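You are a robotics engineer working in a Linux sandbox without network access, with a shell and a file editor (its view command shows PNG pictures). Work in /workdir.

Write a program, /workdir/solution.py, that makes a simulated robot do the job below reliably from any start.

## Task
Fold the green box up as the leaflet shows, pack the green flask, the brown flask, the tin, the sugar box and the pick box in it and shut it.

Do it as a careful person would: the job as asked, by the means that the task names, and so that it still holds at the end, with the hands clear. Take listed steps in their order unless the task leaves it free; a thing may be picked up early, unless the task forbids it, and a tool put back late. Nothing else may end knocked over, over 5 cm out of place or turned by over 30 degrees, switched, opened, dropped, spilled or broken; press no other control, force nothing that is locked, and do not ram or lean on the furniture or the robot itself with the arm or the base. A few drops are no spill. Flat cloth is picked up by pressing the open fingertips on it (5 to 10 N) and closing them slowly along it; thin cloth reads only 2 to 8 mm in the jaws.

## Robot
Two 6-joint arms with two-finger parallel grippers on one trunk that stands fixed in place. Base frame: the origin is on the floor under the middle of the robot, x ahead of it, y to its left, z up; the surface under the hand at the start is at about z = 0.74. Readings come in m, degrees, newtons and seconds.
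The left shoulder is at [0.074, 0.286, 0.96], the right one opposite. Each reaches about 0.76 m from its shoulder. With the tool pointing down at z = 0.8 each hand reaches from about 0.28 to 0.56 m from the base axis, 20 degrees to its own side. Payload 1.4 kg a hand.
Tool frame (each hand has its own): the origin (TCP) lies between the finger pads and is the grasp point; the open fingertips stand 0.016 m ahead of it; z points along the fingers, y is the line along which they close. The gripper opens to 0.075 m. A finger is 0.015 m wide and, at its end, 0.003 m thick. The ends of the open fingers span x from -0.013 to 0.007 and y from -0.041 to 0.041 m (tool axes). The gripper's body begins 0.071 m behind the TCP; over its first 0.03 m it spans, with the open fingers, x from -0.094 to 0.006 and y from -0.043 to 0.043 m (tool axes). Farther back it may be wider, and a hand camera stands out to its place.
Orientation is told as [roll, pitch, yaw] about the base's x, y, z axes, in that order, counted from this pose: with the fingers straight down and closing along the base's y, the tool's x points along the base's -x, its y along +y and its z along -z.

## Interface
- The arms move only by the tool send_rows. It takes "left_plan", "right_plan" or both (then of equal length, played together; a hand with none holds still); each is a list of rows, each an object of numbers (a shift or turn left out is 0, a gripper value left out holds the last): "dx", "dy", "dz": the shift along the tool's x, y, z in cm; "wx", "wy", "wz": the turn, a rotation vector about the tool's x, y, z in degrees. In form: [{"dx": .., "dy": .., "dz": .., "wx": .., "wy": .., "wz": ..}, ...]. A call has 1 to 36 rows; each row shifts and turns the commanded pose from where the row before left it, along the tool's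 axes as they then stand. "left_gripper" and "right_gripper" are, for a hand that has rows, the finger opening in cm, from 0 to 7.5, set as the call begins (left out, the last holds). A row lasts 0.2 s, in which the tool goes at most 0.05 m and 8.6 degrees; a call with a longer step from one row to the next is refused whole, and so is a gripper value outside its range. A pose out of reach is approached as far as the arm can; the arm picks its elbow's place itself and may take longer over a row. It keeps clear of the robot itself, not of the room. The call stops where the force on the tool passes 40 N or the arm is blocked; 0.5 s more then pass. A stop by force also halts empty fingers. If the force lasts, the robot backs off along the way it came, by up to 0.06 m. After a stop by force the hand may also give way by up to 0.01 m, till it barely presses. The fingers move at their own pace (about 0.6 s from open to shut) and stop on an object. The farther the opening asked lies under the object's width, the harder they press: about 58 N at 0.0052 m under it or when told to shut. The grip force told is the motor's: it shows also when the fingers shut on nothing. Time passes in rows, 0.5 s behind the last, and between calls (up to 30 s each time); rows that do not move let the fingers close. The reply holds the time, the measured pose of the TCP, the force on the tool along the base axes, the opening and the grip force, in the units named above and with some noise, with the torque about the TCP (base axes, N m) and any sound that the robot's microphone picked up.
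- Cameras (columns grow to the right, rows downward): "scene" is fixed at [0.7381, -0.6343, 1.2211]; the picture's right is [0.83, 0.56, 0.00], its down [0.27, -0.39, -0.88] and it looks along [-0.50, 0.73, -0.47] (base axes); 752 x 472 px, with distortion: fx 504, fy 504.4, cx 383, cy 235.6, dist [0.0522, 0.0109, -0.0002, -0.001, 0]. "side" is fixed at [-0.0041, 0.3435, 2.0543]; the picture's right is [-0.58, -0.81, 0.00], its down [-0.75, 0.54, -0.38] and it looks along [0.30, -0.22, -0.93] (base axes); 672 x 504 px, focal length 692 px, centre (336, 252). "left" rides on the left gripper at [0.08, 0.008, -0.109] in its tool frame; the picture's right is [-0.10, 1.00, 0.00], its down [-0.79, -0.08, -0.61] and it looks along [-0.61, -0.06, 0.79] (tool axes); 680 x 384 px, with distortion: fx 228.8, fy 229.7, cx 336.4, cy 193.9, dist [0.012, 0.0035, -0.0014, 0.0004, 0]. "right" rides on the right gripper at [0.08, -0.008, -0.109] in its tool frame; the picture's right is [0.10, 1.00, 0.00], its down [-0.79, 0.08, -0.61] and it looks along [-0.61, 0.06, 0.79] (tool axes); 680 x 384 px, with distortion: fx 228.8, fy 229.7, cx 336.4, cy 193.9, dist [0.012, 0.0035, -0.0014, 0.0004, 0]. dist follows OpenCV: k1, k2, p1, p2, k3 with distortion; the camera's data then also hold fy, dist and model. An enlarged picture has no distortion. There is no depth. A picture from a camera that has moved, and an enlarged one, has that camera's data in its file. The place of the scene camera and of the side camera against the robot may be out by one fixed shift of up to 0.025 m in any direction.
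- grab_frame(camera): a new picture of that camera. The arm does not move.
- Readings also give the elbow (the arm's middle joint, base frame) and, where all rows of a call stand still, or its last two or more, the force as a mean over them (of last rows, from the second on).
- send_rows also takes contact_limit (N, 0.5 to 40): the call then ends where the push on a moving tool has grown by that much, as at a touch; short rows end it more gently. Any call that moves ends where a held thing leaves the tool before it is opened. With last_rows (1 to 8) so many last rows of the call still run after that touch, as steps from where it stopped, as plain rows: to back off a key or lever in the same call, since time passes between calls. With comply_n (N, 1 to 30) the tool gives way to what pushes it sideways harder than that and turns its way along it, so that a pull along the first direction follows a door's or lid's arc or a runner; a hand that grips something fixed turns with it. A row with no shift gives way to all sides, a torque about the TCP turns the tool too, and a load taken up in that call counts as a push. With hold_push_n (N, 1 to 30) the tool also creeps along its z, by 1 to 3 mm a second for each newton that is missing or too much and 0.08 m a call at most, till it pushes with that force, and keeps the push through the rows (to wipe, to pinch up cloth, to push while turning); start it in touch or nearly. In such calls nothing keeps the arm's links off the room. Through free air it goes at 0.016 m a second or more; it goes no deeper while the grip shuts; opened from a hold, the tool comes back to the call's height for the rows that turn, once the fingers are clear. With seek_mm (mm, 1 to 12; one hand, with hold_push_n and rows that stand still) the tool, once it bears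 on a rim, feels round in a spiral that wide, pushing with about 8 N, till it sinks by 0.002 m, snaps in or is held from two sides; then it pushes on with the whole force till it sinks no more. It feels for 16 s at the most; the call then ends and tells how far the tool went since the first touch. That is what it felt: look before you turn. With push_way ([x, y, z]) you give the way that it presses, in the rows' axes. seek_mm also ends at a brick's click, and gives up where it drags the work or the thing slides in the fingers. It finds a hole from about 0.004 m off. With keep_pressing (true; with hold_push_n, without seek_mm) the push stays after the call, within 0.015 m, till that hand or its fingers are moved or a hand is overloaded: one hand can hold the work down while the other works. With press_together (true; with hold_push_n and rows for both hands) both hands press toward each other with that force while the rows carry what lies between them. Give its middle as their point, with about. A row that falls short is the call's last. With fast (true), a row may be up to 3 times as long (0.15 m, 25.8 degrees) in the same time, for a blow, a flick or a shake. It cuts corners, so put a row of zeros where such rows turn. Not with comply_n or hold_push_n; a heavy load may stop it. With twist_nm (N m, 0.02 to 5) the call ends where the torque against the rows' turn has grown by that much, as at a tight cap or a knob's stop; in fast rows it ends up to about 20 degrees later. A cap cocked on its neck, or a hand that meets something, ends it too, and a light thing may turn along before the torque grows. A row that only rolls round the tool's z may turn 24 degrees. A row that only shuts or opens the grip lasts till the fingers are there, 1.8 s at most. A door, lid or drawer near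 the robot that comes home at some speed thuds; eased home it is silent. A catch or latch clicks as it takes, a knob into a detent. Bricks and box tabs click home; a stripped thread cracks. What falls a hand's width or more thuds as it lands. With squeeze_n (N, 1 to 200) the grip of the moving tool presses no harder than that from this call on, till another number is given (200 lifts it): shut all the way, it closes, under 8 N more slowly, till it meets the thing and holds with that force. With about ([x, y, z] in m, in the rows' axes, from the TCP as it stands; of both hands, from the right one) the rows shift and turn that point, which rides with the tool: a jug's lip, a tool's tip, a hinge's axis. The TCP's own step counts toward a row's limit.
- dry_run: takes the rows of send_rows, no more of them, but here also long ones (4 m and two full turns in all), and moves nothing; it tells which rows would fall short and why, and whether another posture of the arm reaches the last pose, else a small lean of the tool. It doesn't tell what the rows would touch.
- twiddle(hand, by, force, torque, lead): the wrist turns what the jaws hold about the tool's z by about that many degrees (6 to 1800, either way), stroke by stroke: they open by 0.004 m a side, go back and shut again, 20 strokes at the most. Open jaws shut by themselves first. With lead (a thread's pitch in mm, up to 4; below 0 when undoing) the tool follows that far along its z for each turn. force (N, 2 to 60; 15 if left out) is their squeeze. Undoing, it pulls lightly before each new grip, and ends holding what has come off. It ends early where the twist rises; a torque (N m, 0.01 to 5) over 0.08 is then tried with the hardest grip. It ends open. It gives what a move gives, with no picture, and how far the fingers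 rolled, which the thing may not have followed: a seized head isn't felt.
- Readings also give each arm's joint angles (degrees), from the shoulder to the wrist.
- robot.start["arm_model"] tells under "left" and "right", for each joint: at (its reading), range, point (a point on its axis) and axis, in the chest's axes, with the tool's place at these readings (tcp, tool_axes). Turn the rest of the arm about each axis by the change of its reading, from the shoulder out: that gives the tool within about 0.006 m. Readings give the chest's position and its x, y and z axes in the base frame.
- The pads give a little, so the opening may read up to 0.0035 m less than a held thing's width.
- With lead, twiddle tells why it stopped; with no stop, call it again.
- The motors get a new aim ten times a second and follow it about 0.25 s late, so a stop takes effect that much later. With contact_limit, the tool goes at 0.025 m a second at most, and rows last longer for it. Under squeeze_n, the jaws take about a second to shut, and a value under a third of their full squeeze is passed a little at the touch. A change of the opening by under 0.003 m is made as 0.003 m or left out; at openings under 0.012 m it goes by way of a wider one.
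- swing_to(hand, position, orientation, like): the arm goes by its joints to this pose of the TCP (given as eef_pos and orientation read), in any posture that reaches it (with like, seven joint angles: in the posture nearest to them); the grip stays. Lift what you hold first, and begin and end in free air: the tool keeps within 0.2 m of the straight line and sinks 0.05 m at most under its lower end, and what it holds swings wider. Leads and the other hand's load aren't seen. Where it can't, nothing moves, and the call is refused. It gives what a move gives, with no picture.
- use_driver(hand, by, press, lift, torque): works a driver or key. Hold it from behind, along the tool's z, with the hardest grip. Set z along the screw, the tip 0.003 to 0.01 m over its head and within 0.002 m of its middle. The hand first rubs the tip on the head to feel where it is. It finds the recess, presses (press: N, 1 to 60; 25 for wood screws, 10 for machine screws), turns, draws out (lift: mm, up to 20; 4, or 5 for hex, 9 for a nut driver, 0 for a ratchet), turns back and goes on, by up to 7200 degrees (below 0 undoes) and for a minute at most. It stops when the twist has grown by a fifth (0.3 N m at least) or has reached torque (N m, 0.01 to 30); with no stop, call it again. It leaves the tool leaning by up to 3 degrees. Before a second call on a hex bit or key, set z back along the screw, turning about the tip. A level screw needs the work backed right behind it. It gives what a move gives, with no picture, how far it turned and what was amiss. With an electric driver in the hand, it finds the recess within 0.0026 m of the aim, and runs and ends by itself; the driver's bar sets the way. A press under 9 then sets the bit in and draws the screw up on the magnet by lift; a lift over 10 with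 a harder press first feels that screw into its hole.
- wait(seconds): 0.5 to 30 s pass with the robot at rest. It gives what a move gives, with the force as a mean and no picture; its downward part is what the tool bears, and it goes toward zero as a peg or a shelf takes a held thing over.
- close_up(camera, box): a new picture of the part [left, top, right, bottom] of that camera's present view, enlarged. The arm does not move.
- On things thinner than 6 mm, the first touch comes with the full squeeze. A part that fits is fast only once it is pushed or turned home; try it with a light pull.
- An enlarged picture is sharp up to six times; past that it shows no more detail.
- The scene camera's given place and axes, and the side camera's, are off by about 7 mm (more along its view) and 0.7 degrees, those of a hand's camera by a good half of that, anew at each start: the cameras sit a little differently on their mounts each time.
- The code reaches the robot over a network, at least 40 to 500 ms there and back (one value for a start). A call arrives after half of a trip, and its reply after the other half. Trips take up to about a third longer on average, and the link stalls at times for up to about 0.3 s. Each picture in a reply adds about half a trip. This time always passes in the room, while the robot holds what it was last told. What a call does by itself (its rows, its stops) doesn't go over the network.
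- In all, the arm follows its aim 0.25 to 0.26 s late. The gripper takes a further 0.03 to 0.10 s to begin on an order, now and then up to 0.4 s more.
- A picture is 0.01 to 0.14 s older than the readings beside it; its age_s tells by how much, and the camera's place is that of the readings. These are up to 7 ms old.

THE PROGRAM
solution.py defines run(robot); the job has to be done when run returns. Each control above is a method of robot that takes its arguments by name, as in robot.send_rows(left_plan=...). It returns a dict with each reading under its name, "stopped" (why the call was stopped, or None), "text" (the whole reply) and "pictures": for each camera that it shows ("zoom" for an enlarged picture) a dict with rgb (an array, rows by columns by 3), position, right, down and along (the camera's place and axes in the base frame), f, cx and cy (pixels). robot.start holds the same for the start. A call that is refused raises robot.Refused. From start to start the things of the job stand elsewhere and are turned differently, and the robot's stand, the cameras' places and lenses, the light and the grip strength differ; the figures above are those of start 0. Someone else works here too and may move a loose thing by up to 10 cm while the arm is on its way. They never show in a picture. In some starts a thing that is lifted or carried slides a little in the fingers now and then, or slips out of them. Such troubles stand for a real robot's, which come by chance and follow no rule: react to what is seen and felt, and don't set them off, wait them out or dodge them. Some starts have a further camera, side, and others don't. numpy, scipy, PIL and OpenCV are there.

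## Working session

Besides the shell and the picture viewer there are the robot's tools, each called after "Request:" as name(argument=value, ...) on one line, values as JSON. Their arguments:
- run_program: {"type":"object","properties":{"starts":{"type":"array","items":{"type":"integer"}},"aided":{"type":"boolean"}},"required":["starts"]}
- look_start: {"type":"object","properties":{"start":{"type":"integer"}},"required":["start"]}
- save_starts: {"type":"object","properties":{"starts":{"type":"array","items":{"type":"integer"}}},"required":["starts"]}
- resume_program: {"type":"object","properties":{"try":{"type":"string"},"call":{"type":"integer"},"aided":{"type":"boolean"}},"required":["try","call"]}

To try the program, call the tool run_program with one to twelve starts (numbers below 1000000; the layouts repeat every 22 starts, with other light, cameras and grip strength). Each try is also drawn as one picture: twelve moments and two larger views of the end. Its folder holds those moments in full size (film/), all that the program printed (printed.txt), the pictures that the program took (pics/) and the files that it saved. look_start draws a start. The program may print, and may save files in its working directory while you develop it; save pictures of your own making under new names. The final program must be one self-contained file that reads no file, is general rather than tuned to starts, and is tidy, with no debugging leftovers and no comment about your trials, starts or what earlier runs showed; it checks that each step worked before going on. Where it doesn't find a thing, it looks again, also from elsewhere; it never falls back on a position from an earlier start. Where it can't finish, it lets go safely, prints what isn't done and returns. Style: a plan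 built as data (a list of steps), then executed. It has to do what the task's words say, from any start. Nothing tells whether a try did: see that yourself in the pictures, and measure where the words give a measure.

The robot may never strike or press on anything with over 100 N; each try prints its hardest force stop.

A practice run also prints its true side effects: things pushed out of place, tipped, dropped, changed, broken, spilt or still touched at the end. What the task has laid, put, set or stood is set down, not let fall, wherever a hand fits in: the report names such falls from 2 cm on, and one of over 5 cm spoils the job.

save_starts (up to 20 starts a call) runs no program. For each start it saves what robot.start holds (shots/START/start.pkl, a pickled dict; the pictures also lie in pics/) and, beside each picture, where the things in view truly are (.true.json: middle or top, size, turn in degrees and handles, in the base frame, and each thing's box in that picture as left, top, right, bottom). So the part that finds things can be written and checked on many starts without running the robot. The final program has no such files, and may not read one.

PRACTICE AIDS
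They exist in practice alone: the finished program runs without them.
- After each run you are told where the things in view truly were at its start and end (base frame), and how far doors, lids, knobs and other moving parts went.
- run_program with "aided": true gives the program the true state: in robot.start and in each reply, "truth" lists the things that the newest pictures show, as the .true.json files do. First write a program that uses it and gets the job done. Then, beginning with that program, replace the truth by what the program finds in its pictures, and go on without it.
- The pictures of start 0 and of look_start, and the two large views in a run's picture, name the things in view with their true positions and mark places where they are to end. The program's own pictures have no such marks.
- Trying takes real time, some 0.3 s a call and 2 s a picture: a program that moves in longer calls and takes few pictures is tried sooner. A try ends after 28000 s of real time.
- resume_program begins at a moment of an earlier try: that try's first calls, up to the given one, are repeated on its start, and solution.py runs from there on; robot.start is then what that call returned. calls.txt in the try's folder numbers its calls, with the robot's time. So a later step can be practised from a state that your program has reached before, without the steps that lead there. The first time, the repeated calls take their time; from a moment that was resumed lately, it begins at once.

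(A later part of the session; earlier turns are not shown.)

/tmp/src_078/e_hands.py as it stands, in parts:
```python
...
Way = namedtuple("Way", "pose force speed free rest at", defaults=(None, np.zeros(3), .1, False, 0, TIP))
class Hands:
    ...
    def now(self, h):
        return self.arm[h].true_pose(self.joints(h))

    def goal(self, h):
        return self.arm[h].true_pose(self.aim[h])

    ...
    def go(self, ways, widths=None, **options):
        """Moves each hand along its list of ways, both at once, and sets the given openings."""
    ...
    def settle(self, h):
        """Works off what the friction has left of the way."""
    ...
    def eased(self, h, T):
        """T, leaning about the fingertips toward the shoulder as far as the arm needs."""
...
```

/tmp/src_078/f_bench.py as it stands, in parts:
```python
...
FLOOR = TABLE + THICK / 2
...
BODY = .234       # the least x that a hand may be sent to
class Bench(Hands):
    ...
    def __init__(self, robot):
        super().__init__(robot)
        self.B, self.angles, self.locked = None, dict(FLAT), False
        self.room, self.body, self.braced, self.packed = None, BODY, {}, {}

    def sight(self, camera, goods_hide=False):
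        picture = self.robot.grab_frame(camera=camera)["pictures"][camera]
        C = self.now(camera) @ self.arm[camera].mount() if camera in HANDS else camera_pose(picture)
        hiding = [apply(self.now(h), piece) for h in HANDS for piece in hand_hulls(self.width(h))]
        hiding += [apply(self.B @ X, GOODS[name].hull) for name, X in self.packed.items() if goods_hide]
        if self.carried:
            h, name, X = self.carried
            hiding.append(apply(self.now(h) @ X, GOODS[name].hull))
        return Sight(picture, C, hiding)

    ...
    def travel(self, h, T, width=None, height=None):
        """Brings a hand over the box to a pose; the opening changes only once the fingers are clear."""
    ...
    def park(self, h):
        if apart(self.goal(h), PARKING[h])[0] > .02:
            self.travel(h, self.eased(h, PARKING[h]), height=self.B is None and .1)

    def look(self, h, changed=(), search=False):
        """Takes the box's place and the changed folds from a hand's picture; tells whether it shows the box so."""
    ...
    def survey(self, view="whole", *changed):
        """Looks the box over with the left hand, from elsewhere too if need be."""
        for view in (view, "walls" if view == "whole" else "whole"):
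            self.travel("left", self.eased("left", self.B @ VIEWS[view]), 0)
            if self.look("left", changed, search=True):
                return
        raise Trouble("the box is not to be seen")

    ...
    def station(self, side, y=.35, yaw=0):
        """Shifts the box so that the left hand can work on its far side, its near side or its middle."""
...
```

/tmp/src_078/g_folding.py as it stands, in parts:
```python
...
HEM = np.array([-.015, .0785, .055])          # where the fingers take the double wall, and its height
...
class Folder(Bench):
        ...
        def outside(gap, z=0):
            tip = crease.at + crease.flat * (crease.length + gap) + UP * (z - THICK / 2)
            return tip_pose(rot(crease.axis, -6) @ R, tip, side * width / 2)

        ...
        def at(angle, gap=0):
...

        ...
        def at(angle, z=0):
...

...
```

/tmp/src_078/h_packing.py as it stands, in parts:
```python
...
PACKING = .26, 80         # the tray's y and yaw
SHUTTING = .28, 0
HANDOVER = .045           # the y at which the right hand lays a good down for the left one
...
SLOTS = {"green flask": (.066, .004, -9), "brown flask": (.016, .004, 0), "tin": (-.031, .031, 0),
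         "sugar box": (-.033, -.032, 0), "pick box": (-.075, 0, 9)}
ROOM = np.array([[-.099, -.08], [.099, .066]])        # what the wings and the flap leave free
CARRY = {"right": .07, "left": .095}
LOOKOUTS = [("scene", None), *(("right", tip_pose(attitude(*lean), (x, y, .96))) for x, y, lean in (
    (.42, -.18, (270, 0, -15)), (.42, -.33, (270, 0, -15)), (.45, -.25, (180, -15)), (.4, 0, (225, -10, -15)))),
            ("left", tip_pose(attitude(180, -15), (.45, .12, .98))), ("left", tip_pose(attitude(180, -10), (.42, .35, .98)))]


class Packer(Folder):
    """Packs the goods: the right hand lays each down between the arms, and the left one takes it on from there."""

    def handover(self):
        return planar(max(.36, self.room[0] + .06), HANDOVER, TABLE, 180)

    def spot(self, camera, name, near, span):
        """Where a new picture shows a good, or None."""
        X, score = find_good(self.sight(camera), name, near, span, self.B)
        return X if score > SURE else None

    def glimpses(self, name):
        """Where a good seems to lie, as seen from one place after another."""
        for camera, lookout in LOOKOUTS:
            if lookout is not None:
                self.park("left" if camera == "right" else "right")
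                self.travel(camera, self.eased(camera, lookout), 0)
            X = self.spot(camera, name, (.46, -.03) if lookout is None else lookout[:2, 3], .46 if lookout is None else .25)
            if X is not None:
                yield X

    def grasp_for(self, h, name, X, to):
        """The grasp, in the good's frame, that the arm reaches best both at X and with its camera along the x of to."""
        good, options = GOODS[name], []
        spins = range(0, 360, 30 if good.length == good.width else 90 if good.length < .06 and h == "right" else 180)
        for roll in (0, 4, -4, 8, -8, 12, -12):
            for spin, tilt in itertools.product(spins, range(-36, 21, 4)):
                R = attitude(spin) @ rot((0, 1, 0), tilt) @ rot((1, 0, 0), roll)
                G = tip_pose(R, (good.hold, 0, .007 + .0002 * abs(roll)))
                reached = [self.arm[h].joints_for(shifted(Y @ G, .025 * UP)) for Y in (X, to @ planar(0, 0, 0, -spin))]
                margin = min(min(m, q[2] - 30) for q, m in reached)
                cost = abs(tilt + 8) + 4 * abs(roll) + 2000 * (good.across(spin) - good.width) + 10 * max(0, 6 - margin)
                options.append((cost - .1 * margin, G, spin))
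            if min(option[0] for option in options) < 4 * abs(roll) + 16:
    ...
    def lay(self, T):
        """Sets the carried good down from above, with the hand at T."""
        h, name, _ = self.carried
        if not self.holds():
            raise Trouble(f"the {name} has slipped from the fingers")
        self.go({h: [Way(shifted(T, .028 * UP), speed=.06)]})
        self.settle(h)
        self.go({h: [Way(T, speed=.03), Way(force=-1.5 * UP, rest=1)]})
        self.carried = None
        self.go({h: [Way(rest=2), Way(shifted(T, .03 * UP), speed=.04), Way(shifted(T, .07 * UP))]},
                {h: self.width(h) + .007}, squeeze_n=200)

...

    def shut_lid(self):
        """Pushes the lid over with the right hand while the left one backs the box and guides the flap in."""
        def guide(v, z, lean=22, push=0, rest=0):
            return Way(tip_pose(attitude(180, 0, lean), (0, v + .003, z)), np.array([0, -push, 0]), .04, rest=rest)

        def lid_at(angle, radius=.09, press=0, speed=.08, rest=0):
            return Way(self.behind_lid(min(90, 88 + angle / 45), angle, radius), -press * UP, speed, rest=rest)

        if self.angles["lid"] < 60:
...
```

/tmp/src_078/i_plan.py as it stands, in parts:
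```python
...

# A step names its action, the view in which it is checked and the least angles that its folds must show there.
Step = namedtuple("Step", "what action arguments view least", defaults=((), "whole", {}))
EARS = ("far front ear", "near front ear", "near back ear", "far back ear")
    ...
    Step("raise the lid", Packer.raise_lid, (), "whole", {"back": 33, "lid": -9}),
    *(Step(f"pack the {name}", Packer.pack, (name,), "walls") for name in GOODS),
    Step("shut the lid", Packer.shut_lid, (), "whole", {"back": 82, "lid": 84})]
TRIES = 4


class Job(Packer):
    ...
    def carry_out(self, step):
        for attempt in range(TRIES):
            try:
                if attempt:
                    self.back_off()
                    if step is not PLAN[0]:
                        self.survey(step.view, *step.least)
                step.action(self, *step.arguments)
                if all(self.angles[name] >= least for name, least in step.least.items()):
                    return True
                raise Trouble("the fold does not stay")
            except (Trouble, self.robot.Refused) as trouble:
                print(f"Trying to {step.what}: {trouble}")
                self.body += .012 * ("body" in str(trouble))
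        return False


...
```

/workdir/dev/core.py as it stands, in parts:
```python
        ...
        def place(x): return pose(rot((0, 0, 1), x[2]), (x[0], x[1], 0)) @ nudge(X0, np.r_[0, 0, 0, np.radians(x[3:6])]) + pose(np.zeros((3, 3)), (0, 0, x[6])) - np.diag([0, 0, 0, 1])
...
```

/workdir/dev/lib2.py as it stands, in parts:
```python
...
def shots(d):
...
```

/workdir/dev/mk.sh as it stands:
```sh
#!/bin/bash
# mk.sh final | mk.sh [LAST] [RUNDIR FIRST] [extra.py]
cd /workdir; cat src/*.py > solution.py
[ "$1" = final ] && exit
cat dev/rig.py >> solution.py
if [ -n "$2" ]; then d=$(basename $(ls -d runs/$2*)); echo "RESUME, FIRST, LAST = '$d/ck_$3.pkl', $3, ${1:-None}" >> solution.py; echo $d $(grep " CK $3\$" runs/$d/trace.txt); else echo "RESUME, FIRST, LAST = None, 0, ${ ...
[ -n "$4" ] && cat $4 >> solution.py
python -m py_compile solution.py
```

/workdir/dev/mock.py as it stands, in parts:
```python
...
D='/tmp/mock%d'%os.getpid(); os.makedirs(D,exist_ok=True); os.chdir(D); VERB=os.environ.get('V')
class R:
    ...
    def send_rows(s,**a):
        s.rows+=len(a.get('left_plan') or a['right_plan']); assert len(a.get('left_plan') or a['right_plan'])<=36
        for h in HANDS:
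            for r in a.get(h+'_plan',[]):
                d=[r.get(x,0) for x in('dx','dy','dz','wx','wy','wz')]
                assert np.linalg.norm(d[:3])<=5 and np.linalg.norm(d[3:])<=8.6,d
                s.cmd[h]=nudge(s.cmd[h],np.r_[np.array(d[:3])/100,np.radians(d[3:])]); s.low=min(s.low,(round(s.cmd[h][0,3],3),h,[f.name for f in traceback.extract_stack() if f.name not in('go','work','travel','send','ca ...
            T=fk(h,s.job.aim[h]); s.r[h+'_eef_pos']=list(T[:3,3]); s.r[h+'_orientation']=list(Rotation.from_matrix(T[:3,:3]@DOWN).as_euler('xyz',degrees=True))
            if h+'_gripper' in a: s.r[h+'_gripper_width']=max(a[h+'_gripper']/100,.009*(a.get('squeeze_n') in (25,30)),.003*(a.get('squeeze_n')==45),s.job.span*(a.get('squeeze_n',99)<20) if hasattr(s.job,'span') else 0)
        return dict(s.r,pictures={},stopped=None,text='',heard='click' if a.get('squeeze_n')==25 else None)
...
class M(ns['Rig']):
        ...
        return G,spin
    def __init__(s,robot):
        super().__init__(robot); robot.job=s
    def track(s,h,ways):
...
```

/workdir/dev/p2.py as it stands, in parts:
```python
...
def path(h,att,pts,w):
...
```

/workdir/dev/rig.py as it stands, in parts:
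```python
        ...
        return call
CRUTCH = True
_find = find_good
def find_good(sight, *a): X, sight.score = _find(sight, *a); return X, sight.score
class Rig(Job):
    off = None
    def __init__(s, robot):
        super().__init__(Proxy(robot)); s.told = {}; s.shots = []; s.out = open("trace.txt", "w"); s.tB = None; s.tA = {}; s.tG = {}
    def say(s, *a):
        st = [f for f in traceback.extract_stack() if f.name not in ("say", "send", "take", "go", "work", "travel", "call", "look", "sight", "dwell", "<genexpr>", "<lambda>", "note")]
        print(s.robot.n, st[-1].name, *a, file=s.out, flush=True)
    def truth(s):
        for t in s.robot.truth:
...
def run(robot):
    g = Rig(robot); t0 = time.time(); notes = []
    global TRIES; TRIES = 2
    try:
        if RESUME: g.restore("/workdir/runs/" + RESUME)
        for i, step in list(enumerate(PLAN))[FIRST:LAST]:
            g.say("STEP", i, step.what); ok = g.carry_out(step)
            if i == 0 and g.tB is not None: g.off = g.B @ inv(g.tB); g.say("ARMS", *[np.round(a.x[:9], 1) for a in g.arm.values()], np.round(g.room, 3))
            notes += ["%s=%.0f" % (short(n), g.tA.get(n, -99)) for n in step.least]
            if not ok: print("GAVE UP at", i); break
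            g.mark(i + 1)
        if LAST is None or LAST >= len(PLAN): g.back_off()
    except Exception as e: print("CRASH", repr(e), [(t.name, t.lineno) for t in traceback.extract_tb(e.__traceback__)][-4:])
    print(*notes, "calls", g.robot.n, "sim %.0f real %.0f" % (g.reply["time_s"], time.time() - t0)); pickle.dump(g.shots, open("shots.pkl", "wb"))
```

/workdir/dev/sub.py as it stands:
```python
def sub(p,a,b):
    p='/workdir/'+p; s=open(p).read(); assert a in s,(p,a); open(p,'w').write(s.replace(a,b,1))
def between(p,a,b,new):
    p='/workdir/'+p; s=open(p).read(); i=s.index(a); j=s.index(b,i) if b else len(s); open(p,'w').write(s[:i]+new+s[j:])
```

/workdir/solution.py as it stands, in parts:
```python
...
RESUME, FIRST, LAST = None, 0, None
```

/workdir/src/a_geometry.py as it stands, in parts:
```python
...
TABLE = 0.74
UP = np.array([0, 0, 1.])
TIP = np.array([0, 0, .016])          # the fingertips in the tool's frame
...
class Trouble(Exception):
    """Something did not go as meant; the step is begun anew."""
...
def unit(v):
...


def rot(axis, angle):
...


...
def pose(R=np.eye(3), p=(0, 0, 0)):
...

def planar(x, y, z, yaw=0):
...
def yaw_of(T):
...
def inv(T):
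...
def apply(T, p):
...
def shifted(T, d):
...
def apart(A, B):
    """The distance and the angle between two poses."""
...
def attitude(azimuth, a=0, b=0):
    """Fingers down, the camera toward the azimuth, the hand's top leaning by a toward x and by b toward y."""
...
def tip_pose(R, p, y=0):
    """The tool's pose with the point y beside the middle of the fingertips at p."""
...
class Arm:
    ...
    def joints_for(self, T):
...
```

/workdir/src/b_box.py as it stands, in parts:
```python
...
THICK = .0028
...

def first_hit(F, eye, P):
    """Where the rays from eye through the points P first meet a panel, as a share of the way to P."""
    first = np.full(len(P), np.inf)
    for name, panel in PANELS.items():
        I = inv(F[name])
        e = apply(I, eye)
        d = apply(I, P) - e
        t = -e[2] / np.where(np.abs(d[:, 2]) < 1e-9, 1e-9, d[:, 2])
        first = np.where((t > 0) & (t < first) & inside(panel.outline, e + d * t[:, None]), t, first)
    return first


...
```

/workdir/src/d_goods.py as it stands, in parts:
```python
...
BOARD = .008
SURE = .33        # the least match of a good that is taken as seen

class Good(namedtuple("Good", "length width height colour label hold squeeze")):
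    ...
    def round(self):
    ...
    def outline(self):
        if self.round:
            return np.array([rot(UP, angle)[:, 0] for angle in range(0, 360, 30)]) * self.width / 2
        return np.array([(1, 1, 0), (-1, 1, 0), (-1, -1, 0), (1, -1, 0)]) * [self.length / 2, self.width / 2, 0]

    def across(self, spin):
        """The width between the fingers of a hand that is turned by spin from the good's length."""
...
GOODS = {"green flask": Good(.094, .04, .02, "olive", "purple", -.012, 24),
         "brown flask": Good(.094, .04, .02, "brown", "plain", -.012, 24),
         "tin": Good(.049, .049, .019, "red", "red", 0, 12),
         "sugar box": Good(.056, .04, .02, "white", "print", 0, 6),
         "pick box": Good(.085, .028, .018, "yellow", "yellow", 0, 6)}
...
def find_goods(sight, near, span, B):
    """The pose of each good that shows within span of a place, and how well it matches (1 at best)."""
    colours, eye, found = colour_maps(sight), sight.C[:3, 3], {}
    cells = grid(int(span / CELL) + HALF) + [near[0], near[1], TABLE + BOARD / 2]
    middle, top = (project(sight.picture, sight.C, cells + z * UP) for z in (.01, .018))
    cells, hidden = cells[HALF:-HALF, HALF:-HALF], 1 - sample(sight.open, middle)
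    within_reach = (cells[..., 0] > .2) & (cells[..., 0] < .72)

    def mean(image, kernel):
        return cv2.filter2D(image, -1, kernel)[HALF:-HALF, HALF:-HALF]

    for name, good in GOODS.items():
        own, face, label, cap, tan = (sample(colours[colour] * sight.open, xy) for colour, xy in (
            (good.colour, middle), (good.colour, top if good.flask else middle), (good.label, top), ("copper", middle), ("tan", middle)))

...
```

```bash
cd /workdir && python - <<'E'
import sys; sys.path.insert(0,'dev')
from sub import *
sub('src/d_goods.py','within_reach = (cells[..., 0] > .2) & (cells[..., 0] < .72)','within_reach = (cells[..., 0] > .2) & (cells[..., 0] < np.where(cells[..., 1] < 0, .72, .56))')
sub('src/d_goods.py','SURE = .33 ','SURE = .35 ')
sub('src/d_goods.py','''        return np.array([(1, 1, 0), (-1, 1, 0), (-1, -1, 0), (1, -1, 0)]) * [self.length / 2, self.width / 2, 0]
''','''        half = [(1, .4, 0), (.4, 1, 0), (-1, 1, 0)] if self.flask else [(1, 1, 0), (-1, 1, 0)]
        return np.vstack([half, np.multiply(half[::-1], (1, -1, 0))]) * [self.length / 2, self.width / 2, 0]
''')
sub('src/b_box.py','''def first_hit(''','''def outside(outline, P):
    """How far each of the points P lies outside a convex, counter-clockwise outline; below 0 inside it."""
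    out = np.array([unit(np.cross(b - a, UP)) for a, b in zip(outline, np.roll(outline, -1, 0))])
    return (P @ out.T - (outline * out).sum(1)).max(-1)


def first_hit(''')
sub('src/f_bench.py','''        self.room, self.body, self.braced, self.packed = None, BODY, {}, {}
''','''        self.room, self.body, self.braced, self.packed = None, BODY, {}, {}
''')
between('src/h_packing.py','ROOM = np.array','    def shut_lid','''ROOM = np.array([[-.099, -.08], [.099, .066]])        # what the wings and the flap leave free
INNER_WALLS = np.array([(.105, .0725, 0), (-.105, .0725, 0), (-.105, -.077, 0), (.105, -.077, 0)])
CARRY = {"right": .055, "left": .088}                 # the fingertips' height over the table
HOVER = .06
BESIDE, AHEAD = (.45, -.25), (.4, .2)
LOOKOUTS = [*(("right", BESIDE, tip_pose(attitude(*lean), (x, y, .96))) for x, y, lean in (
    (.42, -.26, (180, -5)), (.3, -.26, (180, 5)), (.5, -.26, (180, -20)), (.4, -.4, (270,)), (.4, -.12, (270, 0, -10)))),
            ("left", AHEAD, tip_pose(attitude(180, -5), (.42, .15, .98))), ("left", AHEAD, tip_pose(attitude(180, 5), (.3, .2, .98))),
            ("scene", BESIDE, None), ("scene", AHEAD, None)]
# A grasp: the hand's pose in the good's frame as it takes the good and as it lays it, its opening,
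# and the room that is left round the fingers.
Grasp = namedtuple("Grasp", "take lay opening gap")


def finger_points(opening):
    """Points on the outside of the fingers' ends, in the tool's frame."""
    return TIP + np.array([(x, s * (opening / 2 + y), -up) for s in (-1, 1) for up in (0, .011, .025, .04)
                           for x in (.006, -up / 2, -.007 - up) for y in (0, .003 + up / 3)])


class Packer(Folder):
    """Packs the goods: the right hand lays each down between the arms, and the left one takes it on from there."""

    def __init__(self, robot):
        super().__init__(robot)
        self.lying, self.missed, self.gripped = {}, [], 0

    def handover(self):
        return planar(max(.36, self.room[0] + .06), HANDOVER, TABLE, 180)

    def spot(self, camera, near, span):
        """The poses of the goods that a new picture shows within span of a place."""
        found = {name: X for name, (X, _) in find_goods(self.sight(camera), near, span, self.B).items()}
        self.lying.update(found)
        return found

    def glimpses(self, name):
        """Where a good seems to lie: where it was last seen, then as seen from one place after another."""
        if name in self.lying:
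            yield self.lying.pop(name)
        for camera, near, lookout in LOOKOUTS:
            if lookout is not None:
                self.park("left" if camera == "right" else "right")
                self.travel(camera, self.eased(camera, lookout), 0)
            if name in self.spot(camera, near, .28):
                yield self.lying.pop(name)

    def gap(self, P, X, others):
        """How far the points P keep from the other goods, and from the tray's walls on the side on which X lies."""
        Q = apply(inv(self.B), P)
        beyond = outside(INNER_WALLS, Q[Q[:, 2] < HEM[2]])
        gaps = [-beyond if outside(INNER_WALLS, apply(inv(self.B), X[:3, 3])) < 0 else beyond - .01]
        for name, Y in others.items():
            Q = apply(inv(Y), P)
            gaps.append(outside(GOODS[name].outline, Q[Q[:, 2] < GOODS[name].height]))
        return min(np.concatenate(gaps), default=1)

    @staticmethod
    def stacked(name, X, others):
        """X, raised as far as the good lies on others."""
        P = apply(X, np.vstack([GOODS[name].outline * share for share in (0, .4, .7)]))
        above = np.any([outside(GOODS[other].outline, apply(inv(Y), P)) < -.002 for other, Y in others.items()], 0)
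        return shifted(X, min(.018, .045 * np.mean(above)) * UP)

    def grasp_for(self, h, name, X, to, others, shunned):
        """The grasp with room for the fingers that the arm reaches best both at X and with its camera along the x of to."""
        good, options = GOODS[name], []
        spins = range(0, 360, 30 if good.round else 90 if good.length < .06 and h == "right" else 180)
        for roll in (0, 4, -4, 8, -8, 12, -12):
            for spin, tilt in itertools.product(spins, range(-36, 21, 4)):
                R, width = attitude(spin) @ rot((0, 1, 0), tilt), good.across(spin)
                take = tip_pose(R @ rot((1, 0, 0), roll), (good.hold, 0, .007 + .0002 * abs(roll)))
                lay = planar(0, 0, 0, -spin) @ tip_pose(R, (good.hold, 0, .007))
                reached = [self.arm[h].joints_for(shifted(T, .025 * UP)) for T in (X @ take, to @ lay)]
                margin = min(min(m, q[2] - 30) for q, m in reached)
                for spare in (.024, .016, .01):
                    gap = self.gap(apply(X @ take, finger_points(width + spare)), X, others)
                    if gap > .002:
                        break
                cost = (abs(tilt + 8) + 4 * abs(roll) + 2000 * (width - good.width) + 10 * max(0, 6 - margin) - .1 * margin
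                        + 500 * (.024 - spare) + 4000 * max(0, .002 - gap) + .03 * apart(self.goal(h), X @ take)[1]
                        + 25 * sum(apart(T, X @ take)[1] < 15 for T in shunned))
                options.append((cost, Grasp(take, lay, width + spare, gap)))
            if min(cost for cost, _ in options) < 4 * abs(roll) + 16:
                break
        return min(options, key=lambda option: option[0])[1]

    def shove(self, h, name, X, grasp, others, anyhow):
        """Draws a good into the open with the shut fingertips pressed on its top; tells its new pose, or None."""
        good = GOODS[name]
        rim = apply(X, np.vstack([good.outline, (good.outline + np.roll(good.outline, 1, 0)) / 2])) * [1, 1, 0] + FLOOR * UP

        def room(shift):
            return min(.03, self.gap(rim + shift, X, others))

        shifts = [far * rot(UP, angle)[:, 0] for far in (.012, .024, .04) for angle in range(0, 360, 30)]
        shift = max(shifts, key=lambda d: room(d) + .5 * room(d / 2) + .02 * d @ unit((to_hand := self.handover() - X)[:3, 3]))
        if room(shift) < room(0) + .004 and not anyhow:
            return None
        T = tip_pose(rot(np.cross(UP, shift), 8) @ (X @ grasp.take)[:3, :3], apply(X, (good.hold, 0, good.height)))
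        T, push = self.eased(h, T), -5 * UP + 2 * unit(shift)
        self.go({h: [Way(shifted(T, .05 * UP), rest=2)]}, {h: 0}, squeeze_n=200)
        self.go({h: [Way(T, speed=.04), Way(force=-5 * UP, rest=1), Way(shifted(T, shift), push, .03, rest=1), Way(),
                     Way(shifted(T, shift + .05 * UP))]})
        return shifted(X, shift)

    def hover(self, h, name, X, to):
        """Brings the open hand over the good that seems to lie at X; tells its pose and the grasp, or None if it is not there."""
        shunned = self.missed
        grasp, stuck = self.grasp_for(h, name, X, to, {}, shunned), len(shunned) % 3 == 2
        for _ in range(6):
            T = X @ grasp.take
            self.missed = shunned + [T]
            low = X[0, 3] < self.B[0, 3] + .05 or X[1, 3] < 0
            self.travel(h, self.eased(h, shifted(T, HOVER * UP)), grasp.opening, CARRY[h] if low else None)
            others = self.spot(h, X[:2, 3], .12)
            if name not in others:
                self.missed = shunned
                return None
            others = {**{other: self.B @ Y for other, Y in self.packed.items()}, **others}
            X = self.stacked(name, others.pop(name), others)
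            grasp = self.grasp_for(h, name, X, to, others, shunned)
            moved = self.shove(h, name, X, grasp, others, stuck) if stuck or grasp.gap < -.003 else None
            if moved is not None:
                X, stuck = moved, False
            elif apart(X @ grasp.take, T)[0] < .025 and apart(X @ grasp.take, T)[1] < 20:
                break
        return X, grasp

    def take_up(self, h, name, X, grasp):
        good, T = GOODS[name], X @ grasp.take
        self.go({h: [Way(self.eased(h, shifted(T, HOVER * UP)), speed=.05), Way(shifted(T, .025 * UP), speed=.05)]}, {h: grasp.opening})
        self.settle(h)
        self.go({h: [Way(T, speed=.04)]})
        if (self.now(h) - self.goal(h))[2, 3] > .008:
            raise Trouble(f"the fingers do not get round the {name}")
        self.go({h: [Way(rest=6)]}, {h: 0}, squeeze_n=good.squeeze)
        if not good.height - .006 < self.width(h) < grasp.opening - .003:
            raise Trouble(f"the {name} is not between the fingers")
        self.carried, self.gripped, self.missed = (h, name, inv(grasp.take)), self.width(h), []

    def holds(self):
        """Whether the carried good is still between the fingers."""
        return self.width(self.carried[0]) > self.gripped - .009

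    def carry(self, T):
        h = self.carried[0]
        self.travel(h, shifted(T, UP * (TABLE + CARRY[h] - apply(T, TIP)[2])), height=CARRY[h])

    def lay(self, T):
        """Sets the carried good down from above, with the hand at T."""
        h, name, _ = self.carried
        self.go({h: [Way(shifted(T, .028 * UP), speed=.06)]})
        self.settle(h)
        self.go({h: [Way(T, speed=.03), Way(force=-1.5 * UP, rest=1)]})
        if not self.holds():
            raise Trouble(f"the {name} has slipped from the fingers")
        self.let_go()
        self.go({h: [Way(rest=2), Way(shifted(T, .03 * UP), speed=.04), Way(shifted(T, .07 * UP))]},
                {h: self.width(h) + .007}, squeeze_n=200)

    def let_go(self):
        """Notes that the carried good now lies about under the hand."""
        (h, name, X), self.carried = self.carried, None
        X = self.now(h) @ X
        self.lying[name] = planar(X[0, 3], X[1, 3], TABLE, yaw_of(X))

    def hand_over(self):
        """Lays the carried good down between the arms."""
        G = inv(self.carried[2])
        T = self.handover() @ planar(0, 0, 0, -np.degrees(np.arctan2(G[1, 0], G[0, 0]))) @ G
        self.carry(T)
        self.lay(T)

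    def slot(self, name):
        """A good's place in the tray, its x toward the front wall."""
        u, v, lean = SLOTS[name]
        neck = np.sign(self.packed["brown flask"][1, 0]) if "brown flask" in self.packed else 1
        return self.B @ pose(rot((0, 1, 0), lean) @ rot(UP, 90), (u, v * neck - .003, THICK / 2 + abs(lean) * .0003))

    def astray(self, *names):
        """Looks into the tray, from two sides if need be; tells the goods that it does not see lie clear of the walls."""
        for view in ("walls", "whole"):
            self.survey(view)
            for name, X in self.spot("left", self.B[:2, 3], .1).items():
                outline = apply(inv(self.B) @ X, GOODS[name].outline)[:, :2]
                if name in names and (ROOM[0] < outline).all() and (outline < ROOM[1]).all():
                    self.packed[name], names = inv(self.B) @ X, [other for other in names if other != name]
            if not names:
                break
        return names

    def pack(self, name):
        self.packed.pop(name, None)
        self.station("middle", *PACKING)
        for X in self.glimpses(name):
            if X[1, 3] < HANDOVER - .04:
                if self.goal("left")[1, 3] < .2:
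                    self.park("left")
                found = self.hover("right", name, X, self.handover())
                if found is None:
                    continue
                self.take_up("right", name, *found)
                self.hand_over()
                X = self.lying[name]
            self.park("right")
            found = self.hover("left", name, X, self.slot(name))
            if found is not None:
                self.take_up("left", name, *found)
                self.carry(self.slot(name) @ found[1].lay)
                if not self.look("left", search=True):
                    raise Trouble("the box is not where it was")
                self.carry(self.slot(name) @ found[1].lay)
                self.lay(self.slot(name) @ found[1].lay)
                if self.astray(name):
                    raise Trouble(f"the {name} does not lie well in the box")
                return
        raise Trouble(f"the {name} is not to be seen")

    def check_goods(self):
        """Turns the tray back for shutting and sees that all goods lie well in it."""
        self.station("middle", *SHUTTING)
        self.lying = {}
        for name in self.astray(*GOODS):
            self.lying = {}
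            self.pack(name)
            raise Trouble(f"the {name} had to be packed anew")

''')
sub('src/h_packing.py','''        shift = max(shifts, key=lambda d: room(d) + .5 * room(d / 2) + .02 * d @ unit((to_hand := self.handover() - X)[:3, 3]))
''','''        shift = max(shifts, key=lambda d: room(d) + .5 * room(d / 2) + .02 * d @ unit((self.handover() - X)[:3, 3]))
''')
sub('src/h_packing.py','''        self.lying = {}
        for name in self.astray(*GOODS):
            self.lying = {}
''','''        for name in self.astray(*GOODS):
''')
sub('src/i_plan.py','''        self.carried = None
        for h''','''        if self.carried:
            self.let_go()
        for h''')
sub('src/i_plan.py','''# A step names its action, the view in which it is checked and the least angles that its folds must show there.
Step = namedtuple("Step", "what action arguments view least", defaults=((), "whole", {}))''','''# A step names its action, the view in which it is checked, the least angles that its folds must show there,
# and how often it may be begun.
Step = namedtuple("Step", "what action arguments view least tries", defaults=((), "whole", {}, 4))''')
sub('src/i_plan.py','''(name,), "walls") for name in GOODS''','''(name,), "walls", tries=9) for name in GOODS''')
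sub('src/i_plan.py','TRIES = 4\n','')
sub('src/i_plan.py','range(TRIES)','range(step.tries)')
# rig
between('dev/rig.py','CRUTCH = True','class Rig','''DROPS = {}
_find = find_goods
def find_goods(sight, *a): sight.found = _find(sight, *a); return sight.found
''')
between('dev/rig.py','    def spot(','    def sight(','''    def spot(s, camera, near, span):
        F = super().spot(camera, near, span); s.shots[-1].update(near=near, span=span); out = []
        for name, X in F.items():
            t = s.tG.get(name); e = "@%.0f,%.0f" % tuple(X[:2, 3] * 1000); g = GOODS[name]; turn = 360 if g.flask else 1 if g.round else 180
            if t and s.off is not None: D = inv(X) @ s.off @ planar(*t["centre"], t["yaw"]); e = "(%.0f %.0f z%.0f y%.0f)" % (*D[:2, 3] * 1000, (D[2, 3] - g.height / 2) * 1000, (yaw_of(D) + turn / 2) % turn - turn / 2)
            out.append("%s%.0f%s" % (name[0], s.last_sight.found[name][1] * 100, e))
        s.say("SPOT", camera, *out); return F
    def take_up(s, h, name, X, grasp):
        s.say("GRASP", h, name, np.round(apply(inv(s.B), X[:3, 3]) * 1000), "yaw %.0f" % yaw_of(inv(s.B) @ X), "open %.0f gap %.0f" % (grasp.opening * 1000, grasp.gap * 1000), np.round((inv(s.B) @ X @ grasp.take)[:3, 2], 2)); super().take_up(h, name, X, grasp)
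    def lay(s, T):
        h, name, X = s.carried
        if h == "left" and DROPS.get(name):
            u, v, yaw = DROPS[name].pop(0); s.carry(s.B @ planar(u, v, 0, 90 + yaw) @ inv(s.slot(name)) @ T); s.let_go(); s.go({h: [Way(rest=4)]}, {h: .07}, squeeze_n=200); raise Trouble("test drop")
        super().lay(T)
''')
sub('dev/rig.py','    global TRIES; TRIES = 2\n','')
sub('dev/rig.py','g.carry_out(step)','g.carry_out(step._replace(tries=step.tries - 1))')
between('dev/mock.py','    def spot(','    def __init__(s,robot):','''    def spot(s,h,near,span):
        F={}
        for name in GOODS:
            t=s.robot.r.T[name]; X=s.B@s.intray[name] if name in s.intray else s.at.get(name,planar(*t['centre'][:2],TABLE+BOARD,t['yaw']))
            if np.abs(X[:2,3]-near[:2]).max()<span+.01: F[name]=X
        s.lying.update(F); return F
    def let_go(s):
        name=s.carried[1]; super().let_go(); X=s.at[name]=s.lying[name]; s.intray.pop(name,0)
        if X[1,3]>.15: s.intray[name]=inv(s.B)@X
    def shove(s,h,name,X,*a):
        Y=super().shove(h,name,X,*a); print('shove',name,None if Y is None else np.round((Y-X)[:2,3],3))
        if Y is not None:
            s.at[name]=Y
            if name in s.intray: s.intray[name]=inv(s.B)@Y
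        return Y
    def take_up(s,h,name,X,grasp):
        s.span=grasp.opening-.009
        if VERB: print(h[0],name[:5],np.round(grasp.take[:3,2],2),round(grasp.opening*1000),round(grasp.gap*1000))
        super().take_up(h,name,X,grasp)
''')
sub('dev/mock.py','robot.job=s','robot.job=s; s.at={}; s.intray={}')
sub('dev/mock.py','''(a.get('squeeze_n',99)<20)''','''(a.get('squeeze_n',99) in (6,12,24))''')
E
cat > dev/x_drop.py <<'E'
DROPS = {"green flask": [(-.085, 0, 5), (.0, .03, 70)], "brown flask": [(.045, 0, -20), (-.108, 0, 0)], "tin": [(-.07, .04, 0)], "sugar box": [(-.033, -.032, 0)], "pick box": [(-.075, 0, 0), (-.04, 0, 15)]}
E
dev/mk.sh; V=1 python dev/mock.py 5 7; dev/mk.sh "" "" "" dev/x_drop.py; V=1 python dev/mock.py 4
```

```text
5 r green [ 0.14 -0.   -0.99] 64 16 | l green [ 0.14 -0.   -0.99] 64 48 | r brown [ 0.14 -0.   -0.99] 64 502 | l brown [ 0.14 -0.   -0.99] 64 48 | r tin [ 0.    0.14 -0.99] 73 19 | l tin [ 0.    0.14 -0.99] 73 42 | r sugar [ 0.14 -0.   -0.99] 64 15 | l sugar [ 0.14 -0.   -0.99] 64 46 | r pick  [ 0.14 -0.   -0.99] 52 497 | l pick  [ 0.14 -0.   -0.99] 52 52 | calls 417 | rows | 4179 | (np.float64(0.247), 'left', ['lift_edge', 'pinch']) | (1, 'right', 'J4', 'station', 'park') | cpu 24
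7 r green [-0.14  0.   -0.99] 64 16 | l green [-0.14  0.   -0.99] 64 46 | r brown [-0.14  0.   -0.99] 64 321 | l brown [-0.14  0.   -0.99] 64 46 | r tin [-0.23  0.41 -0.88] 73 20 | l tin [-0.07  0.12 -0.99] 73 44 | r sugar [-0.47  0.07 -0.88] 64 13 | l sugar [-0.14  0.   -0.99] 64 48 | r pick  [-0.14  0.   -0.99] 52 373 | l pick  [-0.14  0.   -0.99] 52 54 | calls 448 | rows | 4409 | (np.float64(0.237), 'right', ['station', 'park']) | (1, 'left', 'J4', 'lock_front', 'roll_front') | cpu 32
4 r green [-0.14  0.   -0.99] 64 16 | l green [-0.14  0.   -0.99] 64 44 | Trying to pack the green flask: test drop | shove green flask [0.   0.04] | l green [-0.14  0.   -0.99] 64 11 | l green [-0.14  0.   -0.99] 50 4 | r brown [-0.07 -0.07 -1.  ] 64 235 | l brown [ 0.14 -0.   -0.99] 64 48 | Trying to pack the brown flask: test drop | l brown [ 0.    0.07 -1.  ] 64 15 | shove brown flask [-0.   -0.04] | l brown [ 0.14 -0.   -0.99] 64 24 | r tin [-0.07 -0.12 -0.99] 73 20 | l tin [-0.07 -0.12 -0.99] 73 42 | Trying to pack the tin: test drop | l tin [ 0.    0.34 -0.94] 59 -1 | r sugar [-0.14  0.   -0.99] 64 14 | l sugar [-0.14  0.   -0.99] 64 46 | Trying to pack the sugar box: test drop | l sugar [-0.14  0.   -0.99] 64 17 | r pick  [-0.14  0.   -0.99] 52 340 | l pick  [-0.14  0.   -0.99] 52 52 | Trying to pack the pick box: test drop | shove pick box [ 0.01  -0.006] | shove pick box None | l pick  [-0.14  0.   -0.99] 38 -9 | l pick  [-0.14  0.   -0.99] 52 27 | calls 544 | rows | 5022 | (np.float64(0.245), 'left', ['lift_edge', 'pinch']) | (3, 'left', 'J4', 'pack', 'carry') | cpu 54
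```

```bash
cd /workdir && python - <<'E'
import sys; sys.path.insert(0,'dev')
from sub import *
sub('dev/rig.py','''    g = Rig(robot); t0''','''    global RESUME, FIRST, DROPS
    if robot.start["time_s"] < 1 and RESUME: RESUME, FIRST, DROPS = None, 0, {}
    g = Rig(robot); t0''')
E
dev/mk.sh "" 078_start4 18 dev/x_drop.py; python dev/mock.py 1 2 3 6 8 9 11 12 | cut -c1-250
```

```text
078_start4 400 mark CK 18
1 calls 435 | rows | 4282 | (np.float64(0.255), 'right', ['station', 'park']) | (1, 'left', 'J4', 'lock_front', 'roll_front') | cpu 25
2 calls 412 | rows | 4107 | (np.float64(0.254), 'right', ['station', 'park']) | (5, 'right', 'J4', 'pack', 'park') | cpu 23
3 calls 448 | rows | 4402 | (np.float64(0.273), 'right', ['lift_edge', 'brace']) | (1, 'left', 'J4', 'lock_front', 'roll_front') | cpu 25
6 calls 448 | rows | 4391 | (np.float64(0.273), 'right', ['lift_edge', 'brace']) | (1, 'left', 'J4', 'lock_front', 'roll_front') | cpu 26
8 calls 434 | rows | 4240 | (np.float64(0.227), 'right', ['station', 'park']) | (3, 'left', 'J4', 'lock_front', 'roll_front') | cpu 24
9 calls 417 | rows | 4116 | (np.float64(0.26), 'left', ['lift_edge', 'pinch']) | (5, 'right', 'J4', 'pack', 'park') | cpu 25
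11 calls 436 | rows | 4251 | (np.float64(0.257), 'right', ['hand_over', 'carry']) | (3, 'left', 'J4', 'lock_front', 'roll_front') | cpu 24
12 calls 448 | rows | 4406 | (np.float64(0.273), 'right', ['lift_edge', 'brace']) | (1, 'left', 'J4', 'lock_front', 'roll_front') | cpu 25
```

Request:
resume_program(try="078_start4", call=400, aided=true)

```text
start 4: the program ran to its end; ended at 1786 s after 310 calls; force stops 0; side effects: kit miniature2 was dropped, not set down; brown flask was let fall 6 cm into its place; picture: runs/079_start4/film.png
truly, at the start (base frame, m): green box middle [0.366, 0.305, 0.741], turned 168.0 degrees; green flask middle [0.525, -0.222, 0.758], turned 115.0 degrees; green box inside top [0.365, 0.303, 0.743], turned 168.0 degrees; brown flask middle [0.594, -0.19, 0.758], turned 115.0 degrees; tin middle [0.42, -0.319, 0.757], turned 115.0 degrees; sugar box middle [0.383, -0.238, 0.758], turned 115.0 degrees; pick box middle [0.462, -0.25, 0.757], turned 115.0 degrees; green box lid flap middle [0.299, 0.002, 0.741], turned to 0.0 degrees (shut 90.0, open 0.0); green box lid middle [0.32, 0.099, 0.741], turned to 0.0 degrees (shut 90.0, open 0.0); green box right lid wing middle [0.2, 0.122, 0.741], turned to 0.0 degrees (shut 90.0, open 0.0); green box back wall middle [0.342, 0.199, 0.741], turned to -0.0 degrees (shut 90.0, open 0.0); green box left lid wing middle [0.439, 0.069, 0.741], turned to 0.0 degrees (shut 90.0, open 0.0); green box right back ear middle [0.213, 0.229, 0.741], turned to 0.0 degrees (shut 90.0, open 0.0); green box left back ear middle [0.472, 0.171, 0.741], turned to 0.0 degrees (shut 90.0, open 0.0); green box right side middle [0.236, 0.334, 0.741], turned to 0.0 degrees (shut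 90.0, open 0.0); green box left side middle [0.496, 0.276, 0.741], turned to 0.0 degrees (shut 90.0, open 0.0)
truly, at the end (base frame, m): green box middle [0.397, 0.258, 0.741], turned -102.0 degrees; green flask middle [0.411, 0.321, 0.753], turned 168.0 degrees; green box inside top [0.398, 0.257, 0.743], turned -102.0 degrees; brown flask middle [0.368, 0.139, 0.76], turned -11.0 degrees; tin middle [0.42, -0.319, 0.757], turned 115.0 degrees; sugar box middle [0.383, -0.238, 0.758], turned 115.0 degrees; pick box middle [0.462, -0.25, 0.757], turned 115.0 degrees; green box left front ear middle [0.337, 0.35, 0.768], turned to 89.6 degrees (shut 90.0, open 0.0); green box left side middle [0.42, 0.362, 0.768], turned to 89.5 degrees (shut 90.0, open 0.0); green box wall top middle [0.32, 0.275, 0.794], turned to 92.2 degrees (shut 90.0, open 0.0); green box front wall middle [0.317, 0.275, 0.768], turned to 89.5 degrees (shut 90.0, open 0.0); green box inner wall middle [0.324, 0.274, 0.768], turned to 87.0 degrees (shut 90.0, open 0.0); kit goods board middle [0.497, -0.234, 0.744], turned 115.0 degrees; green box left back ear middle [0.488, 0.317, 0.768], turned to 92.4 degrees (shut 90.0, open 0.0); green box right front ear middle [0.303, 0.199, 0.768], turned to 89.6 degrees (shut 90.0, open 0.0); green box left lid wing middle [0.594, 0.321, 0.832], turned to 83.8 degrees (shut 90.0, open 0.0)
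truly, parts that move: green box lid flap turns from 90 (shut) to 0 (open) degrees: 0 at the start, 0 to 122.6 on the way, 72 at the end; green box lid turns from 90 (shut) to 0 (open) degrees: 0 at the start, -0.8 to 21.9 on the way, 7.5 at the end; green box right lid wing turns from 90 (shut) to 0 (open) degrees: 0 at the start, 0 to 143 on the way, 84.8 at the end; green box back wall turns from 90 (shut) to 0 (open) degrees: -0 at the start, -0.1 to 67.1 on the way, 29.4 at the end; green box left lid wing turns from 90 (shut) to 0 (open) degrees: 0 at the start, 0 to 141.2 on the way, 83.8 at the end; green box right back ear turns from 90 (shut) to 0 (open) degrees: 0 at the start, -20.9 to 168 on the way, 86 at the end; green box left back ear turns from 90 (shut) to 0 (open) degrees: 0 at the start, -15.8 to 158.4 on the way, 92.4 at the end; green box right side turns from 90 (shut) to 0 (open) degrees: 0 at the start, 0 to 144.9 on the way, 90.5 at the end
Trying to pack the green flask: test drop
Trying to pack the green flask: test drop
Trying to pack the brown flask: test drop
Trying to pack the brown flask: test drop
Trying to pack the brown flask: the brown flask is not to be seen
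Trying to pack the brown flask: the brown flask is not to be seen
Trying to pack the brown flask: the brown flask is not to be seen
Trying to pack the brown flask: the brown flask is not to be seen
Trying to pack the brown flask: the brown flask is not to be seen
Trying to pack the brown flask: the brown flask is not to be seen
GAVE UP at 19
calls 710 sim 1786 real 799
```

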